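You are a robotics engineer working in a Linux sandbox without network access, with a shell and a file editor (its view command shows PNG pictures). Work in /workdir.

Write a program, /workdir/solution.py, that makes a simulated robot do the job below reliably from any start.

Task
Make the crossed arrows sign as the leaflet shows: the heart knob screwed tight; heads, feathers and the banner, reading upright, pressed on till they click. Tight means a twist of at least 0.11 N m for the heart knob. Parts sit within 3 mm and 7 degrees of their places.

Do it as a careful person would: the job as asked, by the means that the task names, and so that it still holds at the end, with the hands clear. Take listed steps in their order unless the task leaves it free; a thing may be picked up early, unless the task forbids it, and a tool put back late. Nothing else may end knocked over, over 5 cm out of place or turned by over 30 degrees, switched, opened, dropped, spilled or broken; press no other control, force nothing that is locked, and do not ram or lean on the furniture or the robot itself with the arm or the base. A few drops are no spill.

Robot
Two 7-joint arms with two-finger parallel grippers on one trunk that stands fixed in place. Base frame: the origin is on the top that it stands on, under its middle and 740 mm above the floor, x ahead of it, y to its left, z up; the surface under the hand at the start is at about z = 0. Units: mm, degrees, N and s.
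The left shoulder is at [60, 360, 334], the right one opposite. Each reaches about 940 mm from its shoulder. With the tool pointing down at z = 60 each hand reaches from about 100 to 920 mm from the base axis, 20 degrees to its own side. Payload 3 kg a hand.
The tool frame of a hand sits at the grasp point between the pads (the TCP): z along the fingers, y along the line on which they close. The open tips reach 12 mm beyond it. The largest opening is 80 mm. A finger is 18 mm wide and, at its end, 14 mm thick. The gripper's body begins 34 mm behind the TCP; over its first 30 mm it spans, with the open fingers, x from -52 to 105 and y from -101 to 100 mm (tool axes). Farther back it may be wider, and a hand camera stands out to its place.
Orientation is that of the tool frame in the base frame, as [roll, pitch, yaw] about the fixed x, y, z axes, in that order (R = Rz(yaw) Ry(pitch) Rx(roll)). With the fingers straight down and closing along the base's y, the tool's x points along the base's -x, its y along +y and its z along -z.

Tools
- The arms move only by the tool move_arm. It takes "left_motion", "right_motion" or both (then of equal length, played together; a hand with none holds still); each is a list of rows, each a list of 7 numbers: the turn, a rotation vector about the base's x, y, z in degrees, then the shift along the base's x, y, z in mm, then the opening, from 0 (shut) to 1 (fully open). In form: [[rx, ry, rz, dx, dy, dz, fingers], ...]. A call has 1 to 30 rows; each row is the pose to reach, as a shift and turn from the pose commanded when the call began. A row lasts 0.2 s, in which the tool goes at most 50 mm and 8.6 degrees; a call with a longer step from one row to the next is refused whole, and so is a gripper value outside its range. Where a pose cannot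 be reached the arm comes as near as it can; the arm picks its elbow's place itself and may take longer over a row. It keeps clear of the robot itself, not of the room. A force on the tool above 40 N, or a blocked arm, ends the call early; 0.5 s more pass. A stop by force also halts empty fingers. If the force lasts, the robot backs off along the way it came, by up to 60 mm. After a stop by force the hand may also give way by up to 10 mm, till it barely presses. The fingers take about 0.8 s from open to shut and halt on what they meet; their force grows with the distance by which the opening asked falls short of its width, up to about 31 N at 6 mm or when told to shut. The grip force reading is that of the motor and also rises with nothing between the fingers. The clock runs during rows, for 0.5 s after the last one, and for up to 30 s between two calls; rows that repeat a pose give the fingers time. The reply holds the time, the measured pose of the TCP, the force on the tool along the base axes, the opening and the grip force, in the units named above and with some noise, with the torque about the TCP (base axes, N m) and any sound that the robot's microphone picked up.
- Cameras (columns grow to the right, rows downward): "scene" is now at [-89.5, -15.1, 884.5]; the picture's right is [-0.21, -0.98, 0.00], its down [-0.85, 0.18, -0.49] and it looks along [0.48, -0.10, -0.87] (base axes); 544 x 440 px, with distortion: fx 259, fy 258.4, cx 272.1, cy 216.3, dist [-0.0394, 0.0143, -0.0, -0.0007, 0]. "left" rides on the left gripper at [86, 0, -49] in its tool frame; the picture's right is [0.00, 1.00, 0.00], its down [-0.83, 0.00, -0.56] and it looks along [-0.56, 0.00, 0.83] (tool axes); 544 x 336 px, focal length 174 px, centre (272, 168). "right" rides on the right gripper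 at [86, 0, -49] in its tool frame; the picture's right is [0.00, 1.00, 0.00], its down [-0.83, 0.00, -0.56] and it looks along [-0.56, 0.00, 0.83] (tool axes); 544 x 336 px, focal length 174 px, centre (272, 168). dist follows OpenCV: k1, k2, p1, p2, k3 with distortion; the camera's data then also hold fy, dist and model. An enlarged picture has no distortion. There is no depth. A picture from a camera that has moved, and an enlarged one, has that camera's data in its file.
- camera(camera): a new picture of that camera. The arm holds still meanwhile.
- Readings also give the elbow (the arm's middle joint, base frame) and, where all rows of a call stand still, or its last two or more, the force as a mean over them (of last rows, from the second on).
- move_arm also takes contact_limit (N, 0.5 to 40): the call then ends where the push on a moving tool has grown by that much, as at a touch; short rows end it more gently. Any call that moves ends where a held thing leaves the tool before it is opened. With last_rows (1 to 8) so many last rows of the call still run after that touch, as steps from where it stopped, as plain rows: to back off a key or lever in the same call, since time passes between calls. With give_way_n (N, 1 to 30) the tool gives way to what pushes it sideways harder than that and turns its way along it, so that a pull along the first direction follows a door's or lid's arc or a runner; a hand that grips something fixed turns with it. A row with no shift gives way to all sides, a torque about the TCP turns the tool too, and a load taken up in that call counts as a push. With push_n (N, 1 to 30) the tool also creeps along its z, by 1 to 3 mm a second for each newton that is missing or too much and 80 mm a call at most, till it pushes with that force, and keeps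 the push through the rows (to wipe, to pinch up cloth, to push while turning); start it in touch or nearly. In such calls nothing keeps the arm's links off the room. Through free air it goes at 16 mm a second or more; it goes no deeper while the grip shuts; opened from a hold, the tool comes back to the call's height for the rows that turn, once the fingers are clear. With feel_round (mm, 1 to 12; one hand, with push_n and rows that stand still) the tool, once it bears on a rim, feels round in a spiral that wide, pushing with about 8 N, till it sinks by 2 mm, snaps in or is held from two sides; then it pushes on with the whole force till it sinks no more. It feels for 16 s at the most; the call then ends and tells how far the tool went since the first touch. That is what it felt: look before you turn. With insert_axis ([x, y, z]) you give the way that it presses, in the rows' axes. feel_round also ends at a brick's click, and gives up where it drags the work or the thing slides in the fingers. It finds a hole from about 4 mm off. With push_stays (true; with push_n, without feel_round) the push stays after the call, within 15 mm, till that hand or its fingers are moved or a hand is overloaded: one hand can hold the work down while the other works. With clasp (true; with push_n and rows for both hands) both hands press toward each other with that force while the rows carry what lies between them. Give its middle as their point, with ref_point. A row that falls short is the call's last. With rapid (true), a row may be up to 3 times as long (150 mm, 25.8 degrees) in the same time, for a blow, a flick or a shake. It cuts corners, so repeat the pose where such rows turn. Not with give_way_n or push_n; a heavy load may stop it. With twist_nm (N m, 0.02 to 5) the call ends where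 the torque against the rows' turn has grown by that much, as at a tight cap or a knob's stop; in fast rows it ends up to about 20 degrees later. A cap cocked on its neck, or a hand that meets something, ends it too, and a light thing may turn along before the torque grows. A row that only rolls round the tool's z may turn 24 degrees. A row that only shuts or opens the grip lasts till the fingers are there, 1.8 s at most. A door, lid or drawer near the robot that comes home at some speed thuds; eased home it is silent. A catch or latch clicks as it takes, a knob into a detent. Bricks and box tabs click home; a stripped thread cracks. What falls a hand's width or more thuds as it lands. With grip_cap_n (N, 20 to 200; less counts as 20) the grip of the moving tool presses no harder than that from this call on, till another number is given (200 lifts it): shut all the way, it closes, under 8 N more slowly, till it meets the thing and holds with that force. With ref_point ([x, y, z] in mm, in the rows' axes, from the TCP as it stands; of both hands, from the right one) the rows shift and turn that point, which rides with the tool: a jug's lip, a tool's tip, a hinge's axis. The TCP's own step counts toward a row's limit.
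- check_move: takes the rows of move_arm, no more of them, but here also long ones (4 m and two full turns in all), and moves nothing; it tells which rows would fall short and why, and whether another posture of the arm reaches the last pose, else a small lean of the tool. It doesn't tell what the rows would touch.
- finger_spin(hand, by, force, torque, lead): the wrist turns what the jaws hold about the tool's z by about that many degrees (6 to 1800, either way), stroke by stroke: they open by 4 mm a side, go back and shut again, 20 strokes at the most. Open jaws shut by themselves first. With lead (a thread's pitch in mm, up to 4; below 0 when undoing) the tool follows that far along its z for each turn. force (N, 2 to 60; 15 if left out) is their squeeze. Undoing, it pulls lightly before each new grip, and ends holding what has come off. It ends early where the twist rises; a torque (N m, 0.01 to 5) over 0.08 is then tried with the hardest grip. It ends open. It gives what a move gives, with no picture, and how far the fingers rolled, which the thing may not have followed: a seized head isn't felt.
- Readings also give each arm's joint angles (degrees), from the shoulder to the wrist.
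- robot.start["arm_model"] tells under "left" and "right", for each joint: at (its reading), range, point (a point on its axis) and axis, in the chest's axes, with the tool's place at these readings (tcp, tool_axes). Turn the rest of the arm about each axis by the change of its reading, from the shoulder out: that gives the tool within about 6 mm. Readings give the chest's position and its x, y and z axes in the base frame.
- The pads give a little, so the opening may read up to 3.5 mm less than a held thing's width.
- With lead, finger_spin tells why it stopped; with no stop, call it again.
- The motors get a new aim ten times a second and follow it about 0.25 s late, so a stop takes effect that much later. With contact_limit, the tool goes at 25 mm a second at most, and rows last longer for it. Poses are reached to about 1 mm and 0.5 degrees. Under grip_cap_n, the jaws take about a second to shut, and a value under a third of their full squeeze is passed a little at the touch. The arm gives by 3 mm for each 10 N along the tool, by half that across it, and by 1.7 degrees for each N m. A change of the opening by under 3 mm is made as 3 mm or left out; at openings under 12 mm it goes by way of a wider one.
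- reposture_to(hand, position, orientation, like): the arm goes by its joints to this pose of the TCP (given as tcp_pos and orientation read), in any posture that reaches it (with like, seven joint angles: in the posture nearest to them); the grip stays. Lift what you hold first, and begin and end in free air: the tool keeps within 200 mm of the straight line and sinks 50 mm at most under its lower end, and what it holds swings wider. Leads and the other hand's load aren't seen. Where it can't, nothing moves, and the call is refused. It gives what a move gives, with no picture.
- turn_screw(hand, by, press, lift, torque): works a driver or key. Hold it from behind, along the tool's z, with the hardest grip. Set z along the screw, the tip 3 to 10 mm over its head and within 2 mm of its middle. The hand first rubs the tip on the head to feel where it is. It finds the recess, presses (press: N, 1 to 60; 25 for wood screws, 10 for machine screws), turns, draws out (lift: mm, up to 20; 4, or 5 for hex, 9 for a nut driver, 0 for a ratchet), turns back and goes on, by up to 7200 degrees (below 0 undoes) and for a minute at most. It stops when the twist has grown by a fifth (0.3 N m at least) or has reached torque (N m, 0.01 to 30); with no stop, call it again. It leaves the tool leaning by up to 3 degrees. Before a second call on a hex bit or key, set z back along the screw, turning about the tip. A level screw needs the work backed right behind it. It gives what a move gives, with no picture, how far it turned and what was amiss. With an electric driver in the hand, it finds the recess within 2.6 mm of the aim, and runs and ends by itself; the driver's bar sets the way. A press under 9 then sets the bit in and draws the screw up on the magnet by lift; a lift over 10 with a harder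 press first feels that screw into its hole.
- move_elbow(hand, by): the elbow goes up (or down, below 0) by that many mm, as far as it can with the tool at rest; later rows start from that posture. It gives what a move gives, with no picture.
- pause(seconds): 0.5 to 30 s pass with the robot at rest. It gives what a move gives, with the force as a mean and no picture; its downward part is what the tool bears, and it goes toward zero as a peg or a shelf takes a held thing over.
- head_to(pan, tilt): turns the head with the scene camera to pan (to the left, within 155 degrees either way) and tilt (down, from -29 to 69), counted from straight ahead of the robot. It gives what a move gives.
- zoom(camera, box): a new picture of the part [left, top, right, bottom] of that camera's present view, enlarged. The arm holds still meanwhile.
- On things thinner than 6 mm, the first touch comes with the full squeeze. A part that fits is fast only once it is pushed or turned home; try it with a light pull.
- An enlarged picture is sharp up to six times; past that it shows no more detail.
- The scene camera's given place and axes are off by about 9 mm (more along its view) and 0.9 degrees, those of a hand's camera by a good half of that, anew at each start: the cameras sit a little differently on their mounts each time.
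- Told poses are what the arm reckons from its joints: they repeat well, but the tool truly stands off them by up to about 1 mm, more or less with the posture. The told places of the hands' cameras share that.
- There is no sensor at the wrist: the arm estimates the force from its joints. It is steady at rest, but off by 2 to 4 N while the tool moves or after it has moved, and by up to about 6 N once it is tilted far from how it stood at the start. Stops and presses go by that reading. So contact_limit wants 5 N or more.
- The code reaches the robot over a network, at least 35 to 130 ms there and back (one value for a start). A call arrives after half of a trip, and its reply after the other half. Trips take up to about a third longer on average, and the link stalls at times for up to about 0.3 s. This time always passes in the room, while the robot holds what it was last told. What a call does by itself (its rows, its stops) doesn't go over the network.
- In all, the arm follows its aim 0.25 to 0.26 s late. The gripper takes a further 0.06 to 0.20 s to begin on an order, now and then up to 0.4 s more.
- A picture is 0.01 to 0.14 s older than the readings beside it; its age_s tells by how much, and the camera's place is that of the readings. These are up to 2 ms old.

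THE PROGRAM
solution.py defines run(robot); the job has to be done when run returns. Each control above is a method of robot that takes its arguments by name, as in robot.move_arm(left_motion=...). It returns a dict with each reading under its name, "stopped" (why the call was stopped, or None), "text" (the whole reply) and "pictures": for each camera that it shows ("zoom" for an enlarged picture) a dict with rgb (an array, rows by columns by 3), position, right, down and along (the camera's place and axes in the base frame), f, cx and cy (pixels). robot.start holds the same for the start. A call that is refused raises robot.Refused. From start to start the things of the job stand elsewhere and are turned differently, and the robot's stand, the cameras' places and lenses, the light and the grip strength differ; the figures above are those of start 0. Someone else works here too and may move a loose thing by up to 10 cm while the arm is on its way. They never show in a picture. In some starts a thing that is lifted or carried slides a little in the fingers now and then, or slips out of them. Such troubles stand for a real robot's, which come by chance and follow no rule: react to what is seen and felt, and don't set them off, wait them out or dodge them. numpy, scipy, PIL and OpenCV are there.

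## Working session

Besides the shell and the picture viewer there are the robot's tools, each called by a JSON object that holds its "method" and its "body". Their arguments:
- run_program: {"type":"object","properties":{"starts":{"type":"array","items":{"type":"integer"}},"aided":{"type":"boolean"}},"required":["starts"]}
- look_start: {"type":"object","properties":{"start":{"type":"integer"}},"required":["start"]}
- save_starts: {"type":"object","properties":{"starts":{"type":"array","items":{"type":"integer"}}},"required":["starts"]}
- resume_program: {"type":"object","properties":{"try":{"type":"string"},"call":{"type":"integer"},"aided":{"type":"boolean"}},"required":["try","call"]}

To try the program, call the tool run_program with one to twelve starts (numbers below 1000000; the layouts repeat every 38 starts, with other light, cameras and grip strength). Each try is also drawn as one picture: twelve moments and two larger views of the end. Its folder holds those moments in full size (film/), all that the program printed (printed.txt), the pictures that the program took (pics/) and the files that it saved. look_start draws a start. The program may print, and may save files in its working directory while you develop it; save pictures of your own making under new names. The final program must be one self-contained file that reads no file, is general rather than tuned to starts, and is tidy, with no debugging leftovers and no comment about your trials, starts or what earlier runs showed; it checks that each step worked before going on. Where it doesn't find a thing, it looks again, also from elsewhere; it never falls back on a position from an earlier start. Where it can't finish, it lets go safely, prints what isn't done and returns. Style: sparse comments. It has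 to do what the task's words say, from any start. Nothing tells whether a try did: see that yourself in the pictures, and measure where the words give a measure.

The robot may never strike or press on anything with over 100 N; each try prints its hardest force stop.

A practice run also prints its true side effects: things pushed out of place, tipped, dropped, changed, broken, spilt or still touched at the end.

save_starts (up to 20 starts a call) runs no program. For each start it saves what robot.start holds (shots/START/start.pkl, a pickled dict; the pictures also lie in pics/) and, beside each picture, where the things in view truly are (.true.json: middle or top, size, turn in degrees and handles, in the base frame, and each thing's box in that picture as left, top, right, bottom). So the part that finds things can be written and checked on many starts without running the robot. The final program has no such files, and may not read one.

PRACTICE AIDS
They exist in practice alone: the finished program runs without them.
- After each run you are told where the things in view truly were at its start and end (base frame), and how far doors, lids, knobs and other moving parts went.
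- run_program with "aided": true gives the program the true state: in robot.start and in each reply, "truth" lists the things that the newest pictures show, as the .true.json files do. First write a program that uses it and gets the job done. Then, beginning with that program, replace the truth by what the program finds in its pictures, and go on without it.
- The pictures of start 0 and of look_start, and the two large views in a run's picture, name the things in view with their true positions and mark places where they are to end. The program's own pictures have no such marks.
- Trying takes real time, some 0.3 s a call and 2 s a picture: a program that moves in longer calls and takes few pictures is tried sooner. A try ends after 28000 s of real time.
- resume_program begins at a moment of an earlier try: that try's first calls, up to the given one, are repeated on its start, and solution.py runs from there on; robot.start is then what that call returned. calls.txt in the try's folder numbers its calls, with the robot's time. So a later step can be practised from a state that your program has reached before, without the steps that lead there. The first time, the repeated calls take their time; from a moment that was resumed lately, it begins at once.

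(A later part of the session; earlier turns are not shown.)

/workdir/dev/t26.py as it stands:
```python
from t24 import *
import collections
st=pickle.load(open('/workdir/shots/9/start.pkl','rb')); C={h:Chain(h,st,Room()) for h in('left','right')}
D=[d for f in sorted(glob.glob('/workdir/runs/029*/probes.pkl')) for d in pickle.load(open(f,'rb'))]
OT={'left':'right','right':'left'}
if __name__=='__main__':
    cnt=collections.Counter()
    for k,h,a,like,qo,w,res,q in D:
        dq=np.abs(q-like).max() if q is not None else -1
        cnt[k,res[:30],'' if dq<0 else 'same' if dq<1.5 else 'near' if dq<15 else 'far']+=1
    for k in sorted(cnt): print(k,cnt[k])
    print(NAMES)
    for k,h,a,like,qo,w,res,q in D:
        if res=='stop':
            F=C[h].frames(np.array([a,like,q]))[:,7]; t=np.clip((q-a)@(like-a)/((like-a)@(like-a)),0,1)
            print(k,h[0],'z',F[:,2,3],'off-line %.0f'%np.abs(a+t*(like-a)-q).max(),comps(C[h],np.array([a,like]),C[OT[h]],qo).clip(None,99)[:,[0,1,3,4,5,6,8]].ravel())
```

```bash
cd /workdir
cat dev/replay.py; cat dev/src/c_fit.py
```

```text
# replay.py run solution.py : runs a build against a run's log (same calls only)
import sys,os,pickle,cv2,numpy as np,runpy
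run=sys.argv[1]; L=pickle.load(open(f'/workdir/runs/{run}/log.pkl','rb'))
for n,kw,r in L:
    if isinstance(r,dict):
        for p in (r.get('pictures') or {}).values(): p['rgb']=cv2.imdecode(p['rgb'],1)
class Robot:
    class Refused(Exception): pass
    start=L[0][2]; i=0
    def __getattr__(s,name):
        def f(**kw):
            s.i+=1; n,k,r=L[s.i]
            assert n==name,('diverged',s.i,n,name)
            if isinstance(r,str): raise s.Refused(r)
            return r
        return f
g=runpy.run_path(os.path.abspath(sys.argv[2])); os.makedirs('/workdir/runs/replay',exist_ok=True); os.chdir('/workdir/runs/replay'); g['run'](Robot())
# ---------------------------------------------------------------- pictures

class View:
    """An undistorted picture with its camera; hand holds the tool's pose and opening, for hiding fingers."""

    def __init__(self, picture, table=None, mount=np.eye(4), hand=None):
        self.rgb, self.f, self.hand = np.asarray(picture['rgb'], np.float32), picture['f'], hand
        self.centre = np.array([picture['cx'], picture['cy']]) - 0.5
        self.size = np.array(self.rgb.shape[1::-1])
        if 'dist' in picture:
            K = np.array([[self.f, 0, self.centre[0]], [0, picture['fy'], self.centre[1]], [0, 0, 1]])
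            plain = K.copy()
            plain[1, 1] = self.f
            self.rgb = cv2.undistort(self.rgb, K, np.asarray(picture['dist'], float), None, plain)
        self.told = np.eye(4)
        self.told[:3, :3] = Rotation.from_matrix(np.c_[picture['right'], picture['down'], picture['along']]).as_matrix()
        self.told[:3, 3] = picture['position']
        self.table, self.materials = table_tone(self) if table is None else table, None
        self.place(mount)

    def place(self, mount):
        self.pose = self.told @ mount
        self.eye = self.pose[:3, 3]

    def depth(self, points):
        return (points - self.eye) @ self.pose[:3, 2]

    def project(self, points):
        local = (points - self.eye) @ self.pose[:3, :3]
        return self.centre + self.f * local[..., :2] / np.maximum(local[..., 2:], 1)

    def shows(self, pixels, margin=1):
        return ((pixels >= margin) & (pixels <= self.size - 1 - margin)).all(-1)

    def behind_fingers(self, points):
        if self.hand is None:
            return np.zeros(points.shape[:-1], bool)
        to_tool, half = inv(self.hand[0]), self.hand[1] / 2
        eye = apply(to_tool, self.eye)
        ray = apply(to_tool, points) - eye
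        hidden = ray[..., 2] < 0.2 * -ray[..., 0]
        for x in (11, 0, -11):
            t = (x - eye[0]) / np.minimum(ray[..., 0], -1e-6)
            y, z = np.abs(eye[1] + t * ray[..., 1]), eye[2] + t * ray[..., 2]
            back = np.maximum(0, -z)
            hidden |= (t < 1) & (z < 13.5) & (y > half - 1.5 + 0.5 * np.maximum(0, back - 14)) & (y < half + 18 + back)
        return hidden

    def hidden(self, points, things):
        hidden = self.behind_fingers(points)
        for shape, T in things:
            start, eye = apply(inv(T), points), apply(inv(T), self.eye)
            ray = unit(eye - start)
            ray[np.abs(ray) < 1e-6] = 1e-6
            spans = (np.array([[*shape.low, 0], [*shape.high, shape.height]])[:, None] - start) / ray
            near, far = np.maximum(spans.min(0).max(1), 0.6), spans.max(0).min(1)
            steps = near[:, None] + (far - near)[:, None] * np.linspace(0, 1, 28) ** 1.5
            hidden |= (far > near) & shape.contains(start[:, None] + steps[..., None] * ray[:, None]).any(1)
        return hidden


def edge_peaks(view, pixels, normals, span, keep=5):
    """The strongest colour steps along each normal: offsets in pixels, and strengths from 0 to 1."""
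    stride = max(0.5, span / 24)
    offsets = np.arange(-np.ceil(span / stride) - 2, np.ceil(span / stride) + 3) * stride
    image = cv2.GaussianBlur(view.rgb, (0, 0), max(0.7, stride))
    profile = 0
    for side in (-2, 0, 2):
        at = (pixels + side * stride * normals[:, ::-1] * (1, -1))[:, None] + offsets[:, None] * normals[:, None]
        profile = profile + cv2.remap(image, at.astype(np.float32), None, cv2.INTER_CUBIC, borderMode=cv2.BORDER_REPLICATE) / 3
    step = norm(profile[:, 2:] - profile[:, :-2], axis=2) / (profile[:, 1:-1].mean(2) + 40)
    a, b, c = step[:, :-2], step[:, 1:-1], step[:, 2:]
    where = offsets[2:-2] + stride * 0.5 * ((a - c) / np.minimum(a - 2 * b + c, -1e-9)).clip(-1, 1)
    floor = 2.5 * np.percentile(step, 15)
    strength = np.where((b >= a) & (b > c), np.maximum(b - floor, 0), 0)
    best = np.argsort(-strength, 1)[:, :keep]
    strength = np.take_along_axis(strength, best, 1)
    return np.take_along_axis(where, best, 1), strength / (strength + 0.05)


def measure_edges(shape, T, views, others, reach):
    """Per visible edge sample: how it shifts with the pose, the steps near it and a pixel's size (all in mm).

    Also whether it is sure to show, which a crease between two faces of one colour is not.
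    """
    found = []
    for view in views:
        local, tangents = shape.edges(apply(inv(T), view.eye))
        points = apply(T, local)
        pixels = view.project(points)
        along = view.project(apply(T, local + 0.1 * tangents)) - pixels
        pixel = np.maximum(view.depth(points), 1) / view.f
        use = view.shows(pixels, 3) & (norm(along, axis=1) * pixel > 0.025)
        use[use] = ~view.hidden(points[use], [(shape, T), *others])
        if use.sum() < 5:
            continue
        ray = points[use] - view.eye
        aside = unit(np.cross(ray, tangents[use] @ T[:3, :3].T)) * np.maximum(0.7, pixel[use, None])
        behind = [view.hidden(view.eye + 1.5 * (ray + side * aside), [(shape, T)]) for side in (1, -1)]
        sure = (np.flatnonzero(use) >= shape.slab_edges) | ~(behind[0] & behind[1])
        local, pixels, pixel = local[use], pixels[use], pixel[use]
        normals = unit(along[use])[:, ::-1] * (1, -1)
        slopes = [((view.project(apply(T @ twist(d), local)) - pixels) * normals).sum(1) * pixel * 100 for d in np.eye(6) / 100]
        where, strength = edge_peaks(view, pixels, normals, max(3, reach / np.median(pixel)))
        found.append((np.transpose(slopes), where * pixel[:, None], strength, pixel, sure))
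    if not found:
        return None
    return [np.concatenate(column) for column in zip(*found)]


def fit(shape, T, views, spread, others=(), reach=5.0):
    """Moves the shape onto the pictures' edges. spread: the doubt per axis of the first guess (0 fixes it).

    Returns the pose and the share of visible edges that the pictures bear out, in the worse of two directions.
    """
    spread = np.array(spread, float)
    free, guess, score = spread > 0, T, 0.0
    for turn, span in enumerate(s for s in (reach, 3.0, 1.5, 0.8) if s <= reach):
        edges = measure_edges(shape, T, views, others, 1.5 * span)
        if edges is None:
            return guess, 0.0
        slopes, where, strength, pixel, sure = edges
        bearing, slopes, so_far = slopes[:, :2] ** 2 * sure[:, None], slopes[:, free], untwist(inv(guess) @ T)[free]
        d, widths = np.zeros(free.sum()), np.geomspace(span / 2, span / 5, 6)
        if turn == 0 and reach >= 3:
            grid = np.linspace(-span, span, 11)
            trials = np.zeros((11 ** 3, 6))
            trials[:, [0, 1, 5]] = np.array(list(itertools.product(grid, repeat=3))) * (1, 1, 57 / shape.radius)
            trials, thin = trials[:, free], slice(None, None, max(1, len(where) // 250))
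            miss = ((trials @ slopes[thin].T)[..., None] - where[thin]) / (span / 5 + pixel[thin, None] / 2)
            d = trials[(strength[thin] * np.exp(-miss ** 2 / 2)).max(2).sum(1).argmax()]
            widths = np.geomspace(span / 4, span / 6, 6)
        for width in widths:
            miss = (where - (slopes @ d)[:, None]) / np.maximum(width, 0.6 * pixel)[:, None]
            odds = strength * np.exp(-miss ** 2 / 2)
            aim = (odds * where).sum(1) / (odds.sum(1) + 1e-9)
            weight = odds.sum(1) / (odds.sum(1) + 0.15) / (0.3 ** 2 + pixel ** 2)
            prior = spread[free] ** -2.0
            d = np.linalg.solve(slopes.T * weight @ slopes + np.diag(prior), slopes.T * weight @ aim - prior * so_far)
        move = np.zeros(6)
        move[free] = d
        T = T @ twist(move)
        near = np.abs(where - (slopes @ d)[:, None]) < np.maximum(0.55, 1.1 * pixel)[:, None]
        score = (((strength > 0.15) & near).any(1) @ bearing / np.maximum(bearing.sum(0), 12)).min()
    return T, score
```

```bash
cd /workdir; ls; ls dev dev/src; wc -l dev/src/*.py
```

```text
__pycache__
dev
pics
runs
shots
solution.py
start0
dev:
cl.py
dbg.py
fv.py
geo.py
kin0.py
lib0.py
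m0.png
m1.png
m2.png
m2.py
m3.png
m3.py
mk.sh
mont.py
pk.py
pre0.py
replay.py
src
survey.py
t1.py
t10.py
t11.py
t12.py
t13.py
t14.py
t15.py
t16.py
t17.py
t18.py
t19.py
t2.py
t20.py
t21.py
t22.py
t23.py
t24.py
t25.py
t26.py
t27.py
t28.py
t29.py
t3.py
t30.py
t31.py
t32.py
t33.py
t34.py
t35.py
t36.py
t4.py
t5.py
t6.py
t7.py
t8.py
t9.py
tr.sh
v.png
v2.png
vis.py
x1.py
x2.py
x3.py
x4.py
x5.py
x6.py
x7.py
x8.py
x9.py

dev/src:
a_geom.py
b_shapes.py
c_fit.py
d_find.py
e_arm.py
f_drive.py
g_look.py
h_job.py
   89 dev/src/a_geom.py
  110 dev/src/b_shapes.py
  147 dev/src/c_fit.py
  128 dev/src/d_find.py
  156 dev/src/e_arm.py
  262 dev/src/f_drive.py
  228 dev/src/g_look.py
  505 dev/src/h_job.py
 1625 total
```

```bash
cd /workdir; cat dev/src/a_geom.py dev/src/b_shapes.py dev/src/e_arm.py
```

```text
"""Assembles the crossed arrows sign. Units: mm, degrees, N. Poses are 4x4 matrices in the base frame."""
import itertools
from collections import namedtuple

import cv2
import numpy as np
from numpy.linalg import inv, norm
from scipy import ndimage, optimize
from scipy.spatial.transform import Rotation


class Trouble(Exception):
    """A step did not work out."""


Grip = namedtuple('Grip', 'pose width tilt mounts')


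# ---------------------------------------------------------------- poses

def frame(x=0.0, y=0.0, z=0.0, yaw=0.0, pitch=0.0, roll=0.0):
    T = np.eye(4)
    T[:3, :3] = Rotation.from_euler('xyz', [roll, pitch, yaw], degrees=True).as_matrix()
    T[:3, 3] = x, y, z
    return T


def tool(x=0.0, y=0.0, z=0.0, yaw=0.0, tilt=0.0):
    """Fingers down, the camera looking toward yaw; a positive tilt turns the camera downward."""
    return frame(x, y, z, yaw, tilt) @ np.diag([-1.0, 1.0, -1.0, 1.0])


def twist(d):
    T = np.eye(4)
    T[:3, :3] = Rotation.from_rotvec(d[3:], degrees=True).as_matrix()
    T[:3, 3] = d[:3]
    return T


def untwist(T):
    return np.r_[T[:3, 3], Rotation.from_matrix(T[:3, :3]).as_rotvec(degrees=True)]


def apply(T, points):
    return np.asarray(points, float) @ T[:3, :3].T + T[:3, 3]


def raised(T, dz):
    return frame(z=dz) @ T


def at_height(T, z):
    return raised(T, z - T[2, 3])


def heading(T):
    return np.degrees(np.arctan2(T[1, 0], T[0, 0]))


def lean(T):
    return np.degrees(np.arccos(np.clip(T[2, 2], -1, 1)))


def wrap(angle):
    return (angle + 180) % 360 - 180


def apart(A, B):
    d = untwist(inv(A) @ B)
    return norm(d[:3]), norm(d[3:])


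def unit(v):
    return v / np.maximum(norm(v, axis=-1, keepdims=True), 1e-9)


def arc(x, y, r, a0=0, a1=360, n=16):
    a = np.radians(np.linspace(a0, a1, n, endpoint=a1 - a0 < 360))
    return np.c_[x + r * np.cos(a), y + r * np.sin(a)]


def box(x0, x1, y0, y1):
    return np.array([(x0, y0), (x1, y0), (x1, y1), (x0, y1)], float)


def mirrored(half):
    return np.array(list(half) + [(x, -y) for x, y in half[::-1] if y], float)


# ---------------------------------------------------------------- shapes

class Shape:
    """Upright slabs with holes, tapered pegs and painted lines; gives edge samples and a solid test."""
    CELL = 0.4

    def __init__(self, slabs, holes=(), pegs=(), lines=(), step=1.5):
        self.slabs, self.holes, self.pegs, self.step = slabs, holes, pegs, step
        outline = np.vstack([poly for poly, _, _ in slabs])
        self.low, self.high = outline.min(0) - 2, outline.max(0) + 2
        self.radius = norm(outline, axis=1).max()
        size = np.ceil((self.high - self.low) / self.CELL).astype(int)
        self.top = np.full(size[::-1], -1.0, np.float32)
        self.bottom = np.full(size[::-1], 99.0, np.float32)
        for poly, z0, z1 in slabs:
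            mask = np.zeros(size[::-1], np.uint8)
            cv2.fillPoly(mask, [np.int32(((poly - self.low) / self.CELL - 0.5) * 16)], 1, shift=4)
            self.top[mask > 0] = np.maximum(self.top[mask > 0], z1)
            self.bottom[mask > 0] = np.minimum(self.bottom[mask > 0], z0)
        y, x = (np.indices(self.top.shape) + 0.5) * self.CELL + self.low[::-1, None, None]
        for px, py, _, z1, r, tip, taper in pegs:
            d = np.hypot(x - px, y - py)
            self.top = np.where(d < r + 0.2, z1 - taper * np.clip((d - tip) / (r - tip), 0, 1), self.top)
        self.top, self.bottom = ndimage.minimum_filter(self.top, 3), ndimage.maximum_filter(self.bottom, 3)
        self.height = float(self.top.max())
        segments = []
        for poly, z0, z1 in slabs:
            for a, b, c in zip(np.roll(poly, 1, 0), poly, np.roll(poly, -1, 0)):
                segments += [((*b, z), (*c, z)) for z in (z0, z1)]
                if unit(b - a) @ unit(c - b) < 0.6:
                    segments.append(((*b, z0), (*b, z1)))
        rings = list(holes)
        for px, py, z0, z1, r, tip, _ in pegs:
            rings += [(px, py, z0, r), (px, py, z1, tip)]
        self.points, self.tangents = self.sample([*segments, *lines])
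        self.slab_edges = len(self.sample(segments)[0])
        for px, py, z, r in rings:
            ring = np.c_[arc(0, 0, 1, n=int(6 + 5 * r)), np.zeros(int(6 + 5 * r))]
            self.points = np.vstack([self.points, ring * r + (px, py, z)])
            self.tangents = np.vstack([self.tangents, np.cross([0, 0, 1], ring)])
        self.corners = np.vstack([np.c_[poly, np.full(len(poly), z)] for poly, *zs in slabs for z in zs])

    def sample(self, segments, step=None):
        points, tangents = [], []
        for a, b in np.array(segments, float):
            n = max(1, round(norm(b - a) / (step or self.step)))
            points.append(a + np.outer((np.arange(n) + 0.5) / n, b - a))
            tangents.append(np.tile(unit(b - a), (n, 1)))
        return np.vstack(points), np.vstack(tangents)

    def edges(self, eye):
        """Edge samples as seen from eye (own frame), with the flanks of the pegs."""
        flanks = []
        for px, py, z0, z1, r, tip, taper in self.pegs:
            toward = np.r_[eye[:2] - (px, py), 0]
            if norm(toward) > 0.4 * abs(eye[2] - z1):
                for side in np.outer([1, -1], np.cross([0, 0, 1], unit(toward))):
                    flanks.append((side * r + (px, py, z0), side * r + (px, py, z1 - taper)))
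        if not flanks:
            return self.points, self.tangents
        points, tangents = self.sample(flanks, 0.8)
        return np.vstack([self.points, points]), np.vstack([self.tangents, tangents])

    def cells(self, points):
        cell = np.floor((points[..., :2] - self.low) / self.CELL).astype(int)
        return cell[..., 1].clip(0, self.top.shape[0] - 1), cell[..., 0].clip(0, self.top.shape[1] - 1)

    def height_at(self, points):
        return self.top[self.cells(points)]

    def contains(self, points):
        cells = self.cells(points)
        return (points[..., 2] < self.top[cells] - 0.25) & (points[..., 2] > self.bottom[cells] + 0.25)


def feather_outline():
    notches = [(x - 10.5 * k, y) for k in range(5) for x, y in ((19.3, 22), (20.9, 18.3), (17.5, 18.3), (13.5, 22))]
    return mirrored([(38, 8), (24, 22), *notches, (-38, 22), (-24, 0)])


def heart_outline(x=11.57, y=7.43, r=13.43, tip=-24.08):
    first = np.degrees(np.arctan2(tip - y, -x) + np.arccos(r / np.hypot(x, y - tip)))
    lobe = arc(x, y, r, first, np.degrees(np.arccos(-x / r)), 24)
    return np.vstack([[(0, tip)], lobe, lobe[-2::-1] * (-1, 1)])


def shaft_shape(lap_low, lap_high):
    slabs = [(box(-100, -8.45, -7.9, 7.9), 0, 14), (box(8.45, 100, -7.9, 7.9), 0, 14), (box(-8.45, 8.45, -7.9, 7.9), lap_low, lap_high)]
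    stripes = [((x, -8, 14), (x, 8, 14)) for x in (-43.9, -40.25, -36.9, -33.25)]
    pegs = [(x, 0, 14, 23.2, 2.5, 1, 2.5) for x in (-92, -62, 78, 91)]
    return Shape(slabs, [(0, 0, lap_high, 3.55)], pegs, stripes)


def sign_shape():
    guides = apply(frame(yaw=45), [(x, y, 0) for x in (-36, 36) for y in (-11.6, 11.6)])
    pegs = [(x, y, 18, 27, 3, 1.2, 2.5) for x, y, _ in guides]
    pegs += [(x, -92, 18, 27, 2.5, 1, 2.5) for x in (-30, 30)] + [(0, 0, 18, 41, 3, 2.25, 1)]
    planks = [((-w, y + d, 18), (w, y + d, 18))
              for y, w in ((-70.5, 92), (-23.5, 112), (23.5, 112), (70.5, 92)) for d in (-0.66, 0.66)]
    return Shape([(arc(0, 0, 120, n=180), 0, 15.6), (arc(0, 0, 118.7, n=180), 15.6, 18)], (), pegs, planks, 4)


SIGN = sign_shape()
SHAFTS = shaft_shape(0, 7), shaft_shape(7, 14)
HEAD = Shape([(mirrored([(29, 0), (-15, 22), (-29, 22), (-25, 0)]), 0, 10)], [(x, 0, 10, 3.1) for x in (-17.5, -4.5)])
FEATHER = Shape([(feather_outline(), 0, 10)], [(x, 0, 10, 3.1) for x in (-7, 23)])
BANNER = Shape([(mirrored([(36.3, 0), (40, 14), (-40, 14), (-36.3, 0)]), 0, 10)], [(x, 0, 10, 3.1) for x in (-30, 30)])
KNOB = Shape([(heart_outline(), 12, 26), (arc(0, 0, 12, n=40), 0, 12)])


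# ---------------------------------------------------------------- arms

LINKS = [(0, 333, 0), (0, 0, -90), (0, 316, 90), (82.5, 0, 90), (-82.5, 384, -90), (0, 0, 90), (88, 0, 90)]
SENSE = {'right': np.array([1, 1, 1, -1, 1, -1, 1]), 'left': np.array([-1, 1, -1, -1, -1, -1, -1])}
ZERO = {'right': np.array([0, 0, 0, 0, 0, 180, 45]), 'left': np.array([0, 0, 0, 0, 0, 180, -45])}
# Spheres that cover an arm: link (7 is the tool, 8 its fingers, 9 its load), centre, radius.
BALLS = np.array([
    (0, -1, -30, 0, 56), (0, -2, -76, -14, 53), (0, -9, -9, -109, 54), (0, -1, -2, -171, 57),
    (1, -4, 0, 31, 58), (1, 2, -8, 80, 48), (1, 0, -110, 0, 56), (1, 0, -170, 0, 56),
    (2, 0, 0, -60, 52), (2, 0, 0, -100, 58), (2, 80, 60, 0, 52), (2, 86, 21, 3, 57),
    (3, 0, 0, 20, 52), (3, 0, 0, 65, 55), (3, -80, 95, 0, 54), (3, -80, 62, -5, 50),
    (4, -2, -3, -219, 54), (4, -1, 44, -180, 41), (4, 0, 77, -128, 29), (4, -2, 78, -76, 38), (4, -3, 77, -3, 47), (4, -2, 45, -1, 49),
    (5, 2, 1, 3, 48), (5, 86, 38, 0, 41), (5, 87, -14, -1, 44), (6, 3, -1, 75, 47), (6, 35, 33, 83, 20),
    (7, 0, -79, -50, 27), (7, 2, -76, -101, 26), (7, 2, 80, -53, 26), (7, 2, 81, -97, 24),
    *[(7, 0, y, z, 22) for y in (-42, 0, 42) for z in (-56, -95)],
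    (7, 91, 0, -72, 24), (7, 55, 0, -85, 18), (7, -33, -2, -58, 25),
    *[(8, 0, y, z, 12) for y in (-36, 36) for z in (1, -22)], *[(9, 0, 0, 0, 0)] * 3], float)
BALL_LINK = BALLS[:, 0].astype(int)
MAST = np.array([(0, 0, 15, 52), (35, 0, 40, 36), (35, 0, 90, 36), *[(5 - 0.13 * z, 0, z, 38) for z in range(100, 950, 50)]])


def gaps(a, b):
    """The least gap between two sets of spheres, for each posture."""
    return (norm(a[..., :, None, :3] - b[..., None, :, :3], axis=-1) - a[..., :, None, 3] - b[..., None, :, 3]).min((-1, -2))


class Room:
    """The bare table, the walls, and the foot of the leaflets that lean toward the one ahead. Unseen, they count as near."""
    CELL, LEFT = 4.0, 620
    GRID = lattice((-40, -1000), (800, 640), CELL)

    def __init__(self):
        self.table = np.zeros(self.GRID.shape[:2], bool)
        self.wall, self.foot = 670.0, np.full(self.GRID.shape[1], 450.0)

    def cells(self, x, y):
        return tuple(np.round((value - first) / self.CELL).astype(int).clip(0, size - 1)
                     for value, first, size in zip((x, y), self.GRID[0, 0], self.table.shape))

    def bare(self, points):
        return self.table[self.cells(points[..., 0], points[..., 1])]

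    def survey(self, views, doubt=30):
        self.table = sample(views, self.GRID)[0][..., TABLE] > 0.5
        far = (ndimage.binary_opening(self.table, np.ones((4, 4))) * self.GRID[..., 0]).max(0)
        if (far > 400).any():
            wall = np.percentile(far[far > 400], 85)
            far = ndimage.median_filter(np.where(far > 400, far, wall), 13)
            self.wall, self.foot = wall - doubt - 10, ndimage.minimum_filter(far, int(2 * doubt / self.CELL)) - doubt

    def update(self, view):
        """Takes in a calibrated picture: the foot gives way as far as bare table is seen."""
        found, seen = sample([view], self.GRID, 0.5)
        self.table[seen] = found[seen, TABLE] > 0.5
        beyond = self.GRID[..., 0] > self.foot
        self.foot += self.CELL * (np.cumprod(~beyond | (seen & self.table), 0) * beyond).sum(0)
        self.wall = max(self.wall, ndimage.minimum_filter(self.foot, 25).max() - 10)

    def clearance(self, balls):
        x, y, z, r = np.moveaxis(balls, -1, 0)
        gap = np.minimum(self.wall - x, self.LEFT - y)
        for side in (0, -10, 10, -20, 20, -35, 35, -55, 55):
            ramp = np.maximum(0.81 * (self.foot[self.cells(x, y + side)[1]] - x) + 0.58 * z, z - 275)
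            gap = np.minimum(gap, np.hypot(np.maximum(ramp, 0), side) if side else ramp)
        return (gap - r).min(-1)


class Chain:
    """Kinematics and clearances of one arm."""

    def __init__(self, side, start, room):
        model, chest = start['arm_model'][side], np.array(start['chest position'], float)
        self.side, self.room = side, room
        self.shoulder = np.array(model['point'][0]) + chest
        self.low, self.high = np.array(model['range'], float).T
        self.flange = np.eye(4)
        tcp = np.eye(4)
        tcp[:3, :3], tcp[:3, 3] = np.transpose(model['tool_axes']), np.array(model['tcp']) + chest
        self.flange = inv(self.frames(model['at'])[0, 6]) @ tcp
        foot = [(0, 1, 0, 71), (6, 7, 59, 67), (5, 6, 122, 69), (-78, 0, 46, 69), (-50, 56, 0, 43), (-52, -50, -2, 38)]
        self.foot = np.array(foot) + (*self.shoulder[:2], 0, 0)
        self.spheres = BALLS[:, 1:].copy()

    def load(self, shape=None, in_hand=None):
        self.spheres[-3:] = 0
        if shape:
            reach = np.array([shape.low[0] + 16, 0, shape.high[0] - 16])
            self.spheres[-3:] = np.c_[apply(in_hand, np.c_[reach, [0] * 3, [7] * 3]), [shape.high[1] + 4] * 3]

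    def frames(self, joints):
        q = np.radians(np.atleast_2d(joints) * SENSE[self.side] + ZERO[self.side])
        T, out = frame(*self.shoulder[:2], self.shoulder[2] - LINKS[0][1]), []
        for angle, (a, d, alpha) in zip(q.T, LINKS):
            turn = np.tile(frame(z=d), (len(q), 1, 1))
            turn[:, 0, 0] = turn[:, 1, 1] = np.cos(angle)
            turn[:, 1, 0], turn[:, 0, 1] = np.sin(angle), -np.sin(angle)
            T = T @ frame(a, roll=alpha) @ turn
            out.append(T)
        return np.stack(out + [T @ self.flange], 1)

    def solve(self, T, step=6):
        """All postures for a tool pose, sampled over the last joint."""
        x7, y7, z7, p7 = (T @ inv(self.flange))[:3].T
        outward = p7 - self.shoulder
        q7 = np.radians(wrap(np.degrees(np.arctan2(-outward @ y7, outward @ x7)) + np.arange(0, 360, step)))
        x6 = np.outer(np.cos(q7), x7) - np.outer(np.sin(q7), y7)
        z6 = np.outer(np.sin(q7), x7) + np.outer(np.cos(q7), y7)
        reach = p7 - 88 * x6 - self.shoulder
        L, v = norm(reach, axis=1), unit(reach)
        a, b, da, db = np.hypot(316, 82.5), np.hypot(384, 82.5), np.arctan2(82.5, 316), np.arctan2(82.5, 384)
        found = []
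        with np.errstate(invalid='ignore', divide='ignore'):
            q4 = np.arccos((a * a + b * b - L * L) / (2 * a * b)) - np.pi - da - db
            g = np.arccos((b * b + L * L - a * a) / (2 * b * L)) + db
            vx, vz = (v * x6).sum(1), v @ z7
            for wrist in (1, -1):
                t = np.arctan2(vx, vz) + wrist * np.arccos(np.cos(g) / np.hypot(vx, vz))
                z5 = np.cos(t)[:, None] * z7 + np.sin(t)[:, None] * x6
                x4 = unit(z5 * np.cos(g)[:, None] - v)
                q5 = np.arctan2((z6 * x4).sum(1), (z6 * np.cross(x4, z5)).sum(1))
                x3 = x4 * np.cos(q4)[:, None] - z5 * np.sin(q4)[:, None]
                z3 = x4 * np.sin(q4)[:, None] + z5 * np.cos(q4)[:, None]
                for shoulder in (1, -1):
                    q1 = np.arctan2(shoulder * z3[:, 1], shoulder * z3[:, 0])
                    q2 = shoulder * np.arccos(z3[:, 2].clip(-1, 1))
                    z2 = np.c_[-np.sin(q1), np.cos(q1), 0 * q1]
                    q3 = np.arctan2((x3 * z2).sum(1), (x3 * np.cross(z2, z3)).sum(1))
                    found.append(np.c_[q1, q2, q3, q4, q5, (np.pi - t + 0.5) % (2 * np.pi) - 0.5, q7])
        q = (np.degrees(np.vstack(found)) - ZERO[self.side]) * SENSE[self.side]
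        return q[((q > self.low + 1) & (q < self.high - 1)).all(1)]

    def balls(self, joints):
        F = self.frames(joints)[:, np.minimum(BALL_LINK, 7)]
        centres = np.einsum('nkij,kj->nki', F[..., :3, :3], self.spheres[:, :3]) + F[..., :3, 3]
        return np.concatenate([centres, np.broadcast_to(self.spheres[:, 3:], centres.shape[:2] + (1,))], -1)

    def clearances(self, joints, other, floor=0.0):
        """Per posture: the gap to the robot itself, and to the room."""
        balls = self.balls(joints)
        outer, body = balls[:, BALL_LINK >= 2], balls[:, (BALL_LINK >= 2) & (BALL_LINK < 9)]
        outer[:, -3:, 2] = outer[:, -3:, 2].clip(70)
        own = np.min([gaps(body, np.vstack([self.foot, other])) - 27, gaps(body, MAST) + 10, gaps(balls[:, 17:-3], balls[:, :8]) - 27,
                      gaps(balls[:, -3:], np.vstack([self.foot, MAST])) - 10, gaps(balls[:, BALL_LINK >= 7], balls[:, 14:22])], 0)
        above = (balls[..., 2] - balls[..., 3])[:, (BALL_LINK >= 2) & (BALL_LINK < (9 if floor else 8))].min(1) - floor
        return own, np.minimum(self.room.clearance(outer), above)

    def strain(self, joints, other):
        """How awkward each posture is; infinite where it collides."""
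        own, room = self.clearances(joints, other)
        slack = np.minimum(joints - self.low, self.high - joints)
        cost = (np.maximum(0, 1 - slack / 20) ** 2).sum(1) * 3 + ((joints[:, [2, 4]] / 90) ** 2).sum(1) * 0.5
        cost += np.maximum(0, 1 - own / 35) ** 2 * 4 + np.maximum(0, 8 - own) / 2 + np.maximum(0, 1 - room / 30) ** 2 * 4
        cost += np.maximum(0, 1 - joints[:, 3] / 50) ** 2 * 10
        return np.where((own > -5) & (room > 8), cost, np.inf)
```

```bash
cd /workdir; cat dev/src/f_drive.py
```

```text
def between(A, B, share):
    T = A @ twist(untwist(inv(A) @ B) * share)
    T[:3, 3] = A[:3, 3] + share * (B[:3, 3] - A[:3, 3])
    return T


class Arm:
    """Moves one arm and takes its pictures. Every move is counted from the measured pose."""
    FLOOR = 62

    def __init__(self, robot, side, room, home):
        self.robot, self.side, self.home, self.other = robot, side, home, None
        self.chain = Chain(side, robot.start, room)
        self.base = self.chain.shoulder[:2]
        self.mount, self.calibrated, self.opening, self.clicks = np.eye(4), False, 80.0, 0
        self.dice = np.random.default_rng(0)
        self.read(robot.start)
        self.parked, self.table, self.lens = self.joints, None, None

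    def read(self, reply):
        self.pose = frame(*reply[self.side + '_tcp_pos'], *reply[self.side + '_orientation'][::-1])
        self.joints = np.array(reply[self.side + '_joint angles'], float)
        self.force = np.array(reply[self.side + '_wrist_force'], float)
        self.moment = np.array(reply[self.side + '_moment'], float)
        self.width = reply[self.side + '_width']

    def call(self, name, **arguments):
        reply = getattr(self.robot, name)(**arguments)
        self.read(reply)
        self.other.read(reply)
        self.clicks += 'click' in reply['text']
        return reply

    def rest(self, seconds=0.5):
        return self.call('pause', seconds=seconds)

    def obstacle(self):
        """The other arm, which stays parked while this one works."""
        return np.vstack([self.other.chain.balls(self.other.parked)[0], self.other.chain.foot])

    def postures(self, T):
        joints = self.chain.solve(T)
        if not len(joints):
            return joints, np.zeros(0)
        cost = self.chain.strain(joints, self.obstacle())
        return joints[cost < np.inf], cost[cost < np.inf]

    def thread(self, poses, start=None):
        """The easiest run of postures through the poses, and its cost; infinite if there is none."""
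        layers, before, total = [], start, np.zeros(1)
        for T in poses:
            joints, strain = self.postures(T)
            step = np.zeros((len(joints), 1)) if before is None else np.abs(joints[:, None] - np.atleast_2d(before)).max(2)
            sums = np.where(step < 42, total + (step / 40) ** 2, np.inf)
            if not np.isfinite(sums).any():
                return np.inf, None
            layers.append((joints, sums.argmin(1)))
            before, total = joints, sums.min(1) + strain
        run, index = [], total.argmin()
        for joints, parents in layers[::-1]:
            run.insert(0, joints[index])
            index = parents[index]
        return total.min() / len(poses), run

    def ease(self, *poses):
        return self.thread(poses)[0]

    def course(self, first, last, start=None):
        """The easiest postures along the first poses, a level arc round the arm's base, and the last poses."""
        A, B = first[-1], last[0]
        ends = np.array([A[:2, 3], B[:2, 3]]) - self.base
        radii, bearings = norm(ends, axis=1), np.degrees(np.arctan2(ends[:, 1], ends[:, 0]))
        turn, best = heading(B @ inv(A)), (np.inf, None)
        for middle, spin in itertools.product((radii.mean(), 320, 420), (turn, turn - np.copysign(360, turn))):
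            length = np.abs(radii - middle).sum() + np.radians(np.ptp(bearings)) * middle
            shares = np.linspace(0, 1, int(max(length / 35, abs(spin) / 15)) + 2)[1:-1]
            way = [frame(yaw=spin * t) @ A for t in shares]
            for T, t in zip(way, shares):
                radius, bearing = np.interp(t, (0, 0.35, 0.65, 1), (radii[0], middle, middle, radii[1])), np.interp(t, (0, 1), bearings)
                T[:3, 3] = apply(frame(*self.base, yaw=bearing), (radius, 0, max(A[2, 3], B[2, 3])))
            cost, run = self.thread([*first, *way, *last], start)
            best = min(best, (cost + len(way) / 25, run), key=lambda option: option[0])
            if best[0] < 2:
                break
        return best

    def rows(self, start, poses):
        turns = Rotation.from_matrix([T[:3, :3] @ start[:3, :3].T for T in poses]).as_rotvec(degrees=True)
        shifts = [T[:3, 3] - start[:3, 3] for T in poses]
        return {self.side + '_motion': np.c_[turns, shifts, np.full(len(poses), self.opening / 80)].tolist()}

    def steps(self, way, speed, spin):
        """Cuts a way into calls, each a list of poses that starts and ends gently."""
        sizes = [max(mm / speed, degrees / spin, 1e-6) for mm, degrees in map(apart, way, way[1:])]
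        marks = np.r_[0, np.cumsum(sizes)]
        cuts = np.linspace(0, marks[-1], int(marks[-1] // 20) + 2)
        for a, b in zip(cuts, cuts[1:]):
            pace = np.r_[0.5, np.ones(int(b - a)), 0.5] if b - a > 1 else np.ones(1)
            index = np.interp(a + (b - a) * np.cumsum(pace) / pace.sum(), marks, np.arange(len(way))).clip(0, len(way) - 1 - 1e-9)
            yield [between(way[int(i)], way[int(i) + 1], i % 1) for i in index]

    def glide(self, *way, speed=30.0, spin=7.0, **options):
        """Follows straight lines through the poses; returns the last reply, early if it was stopped."""
        start = self.pose
        for poses in self.steps([start, *way], speed, spin):
            reply = self.call('move_arm', **self.rows(start, poses), **options)
            if reply['stopped']:
                break
            start = poses[-1]
        return reply

    def go(self, *way, speed=30.0, within=1.5):
        """A move through free air that has to arrive."""
        stopped = self.glide(*way, speed=speed)['stopped']
        for _ in range(4):
            mm, degrees = apart(self.pose, way[-1])
            if stopped or mm > 15 or max(mm, 1.5 * degrees) < within:
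                break
            stopped = self.glide(way[-1], speed=speed)['stopped']
        mm, degrees = apart(self.pose, way[-1])
        if stopped or max(mm, degrees) > max(within, 1.5):
            raise Trouble(f'the {self.side} hand did not arrive ({stopped or "out of reach"})')

    def lower(self, goal, speed=1.0):
        """Creeps to the pose; returns how far above it the hand met something."""
        if self.glide(goal, speed=speed, contact_limit=8)['stopped']:
            self.glide(goal, speed=speed, contact_limit=8)
        return self.pose[2, 3] - goal[2, 3]

    def push(self, force, seconds=2.0):
        return self.call('move_arm', **self.rows(self.pose, [self.pose] * int(5 * seconds)), push_n=force)

    def unload(self):
        """Eases off a push, so that the hand stays where it is when it lets go."""
        for _ in range(3):
            if self.force[2] < 4:
                break
            self.glide(raised(self.pose, 0.3 * self.force[2]), speed=2)

    def can_follow(self, *way):
        way = [self.pose, *way]
        try:
            return 'would fall short' not in self.robot.check_move(**self.long_rows(way))['text']
        except self.robot.Refused:
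            return False

    def long_rows(self, way):
        rows = self.rows(way[0], way[1:])
        turns = np.array(rows[self.side + '_motion'])
        for before, row in zip(turns, turns[1:]):
            other_way = row[:3] - 360 * unit(row[:3])
            if norm(other_way - before[:3]) < norm(row[:3] - before[:3]):
                row[:3] = other_way
        return {self.side + '_motion': turns.tolist()}

    def grip(self, opening):
        self.opening = float(np.clip(opening, 0, 80))
        self.call('move_arm', **self.rows(self.pose, [self.pose] * 2))

    def route(self, goal, margin):
        """Postures to pass through so that straight joint moves stay clear; None if none are found."""
        start, other = self.joints, self.obstacle()
        own, room = self.chain.clearances(np.array([start, goal]), other, self.FLOOR)

        def clear(a, b):
            t = np.linspace(0, 1, int(np.abs(b - a).max() / 4) + 3)[:, None]
            near_own, near_room = self.chain.clearances(a + t * (b - a), other, self.FLOOR)
            return near_own.min() > min(margin, own.min() - 2) and near_room.min() > min(15, room.min() - 2)

        if clear(start, goal):
            return [goal]
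        for scatter, count in itertools.product((15, 30, 50), (1, 2)):
            middles = start + np.outer((np.arange(count) + 1) / (count + 1), goal - start)
            vias = (middles + self.dice.normal(0, scatter, (60, 1, 7))).clip(self.chain.low + 5, self.chain.high - 5)
            for via in sorted(vias, key=lambda via: norm(via - middles)):
                if all(map(clear, [start, *via], [*via, goal])):
                    return [*via, goal]
        return None

    def swing(self, goal):
        """A straight joint move, in pieces along which the tool strays little."""
        path = self.chain.frames(self.joints + np.linspace(0, 1, 11)[:, None] * (goal - self.joints))[:, 7]
        ends = path[[0, -1], :3, 3]
        stray = norm(path[:, :3, 3] - np.linspace(*ends, 11), axis=1).max()
        if stray > 150 or path[:, 2, 3].min() < ends[:, 2].min() - 35:
            self.swing((self.joints + goal) / 2)
            return self.swing(goal)
        angles = Rotation.from_matrix(path[-1, :3, :3]).as_euler('xyz', degrees=True)
        reply = self.call('reposture_to', hand=self.side, position=ends[1].tolist(), orientation=angles.tolist(), like=goal.tolist())
        if reply['stopped']:
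            raise Trouble(f'the {self.side} arm was stopped ({reply["stopped"]})')

    def travel(self, goal, like=None):
        """Takes the hand to a pose in free air by its joints, in an easy posture."""
        if self.pose[2, 3] < 95:
            self.glide(at_height(self.pose, 100))
        joints, cost = self.postures(goal)
        if len(joints):
            cost = cost + norm(joints - self.joints, axis=1) / 200 if like is None else norm(joints - like, axis=1) / 20 + cost / 4
        for margin in (20, 35, 50, 20, 35):
            if not np.isfinite(cost).any():
                break
            choice = joints[cost.argmin()]
            cost[norm(joints - choice, axis=1) < (1 if margin == 20 else 30)] = np.inf
            try:
                for posture in self.route(choice, margin) or ():
                    self.swing(posture)
            except self.robot.Refused:
                continue
            if max(apart(self.pose, goal)) < 5:
                return
        raise Trouble(f'the {self.side} arm found no way')

    def carry(self, *last):
        """Takes the load, low and level, to the first of these poses, in a posture that suits the others."""
        mm, degrees = apart(self.pose, last[0])
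        if mm < 40 and degrees < 20 and self.can_follow(*last):
            return self.go(last[0])
        run = self.course([self.pose], last, self.joints)[1]
        if run is None:
            raise Trouble(f'the {self.side} arm found no level way')
        run, other = run[1:len(run) - len(last) + 1], self.obstacle()

        def level(goal):
            joints = self.joints + np.linspace(0, 1, 15)[:, None] * (goal - self.joints)
            path, (own, room) = self.chain.frames(joints)[:, 7], self.chain.clearances(joints, other)
            sag = path[:, 2, 3] - path[[0, -1], 2, 3].min()
            return -3 < sag.min() and sag.max() < 20 and np.ptp(path[:, 2, 2]) < 0.002 and min(own.min(), room.min()) > 8

        while run:
            count = next((n for n in range(min(len(run), 8), 1, -1) if level(run[n - 1])), 1)
            self.swing(run[count - 1])
            run = run[count:]

    def park(self):
        if max(apart(self.pose, self.home)) > 10:
            self.travel(self.home)
        self.parked = self.joints

    def picture(self, points=None):
        """The hand camera's whole picture, or the enlarged part of it that holds these points."""
        hand = (self.pose, self.width)
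        if points is None:
            self.lens = View(self.robot.camera(camera=self.side)['pictures'][self.side], self.table, self.mount, hand)
            self.lens_offset, self.table = inv(self.pose) @ self.lens.told, self.lens.table
            if self.calibrated:
                self.chain.room.update(self.lens)
            return self.lens
        self.lens.told = self.pose @ self.lens_offset
        self.lens.place(self.mount)
        return View(enlarged(self.robot, self.side, self.lens, points), self.table, self.mount, hand)


def enlarged(robot, camera, whole, points):
    pixels = whole.project(np.asarray(points, float)).clip(0, whole.size)
    low, high = pixels.min(0), pixels.max(0)
    half = whole.size / 2 * np.clip(((high - low + 8) / whole.size).max(), 1 / 6, 1)
    middle = ((low + high) / 2).clip(half, whole.size - half)
    corners = np.r_[np.floor(middle - half), np.ceil(middle + half)].clip(0, np.tile(whole.size, 2))
    return robot.zoom(camera=camera, box=[int(c) for c in corners])['pictures']['zoom']
```

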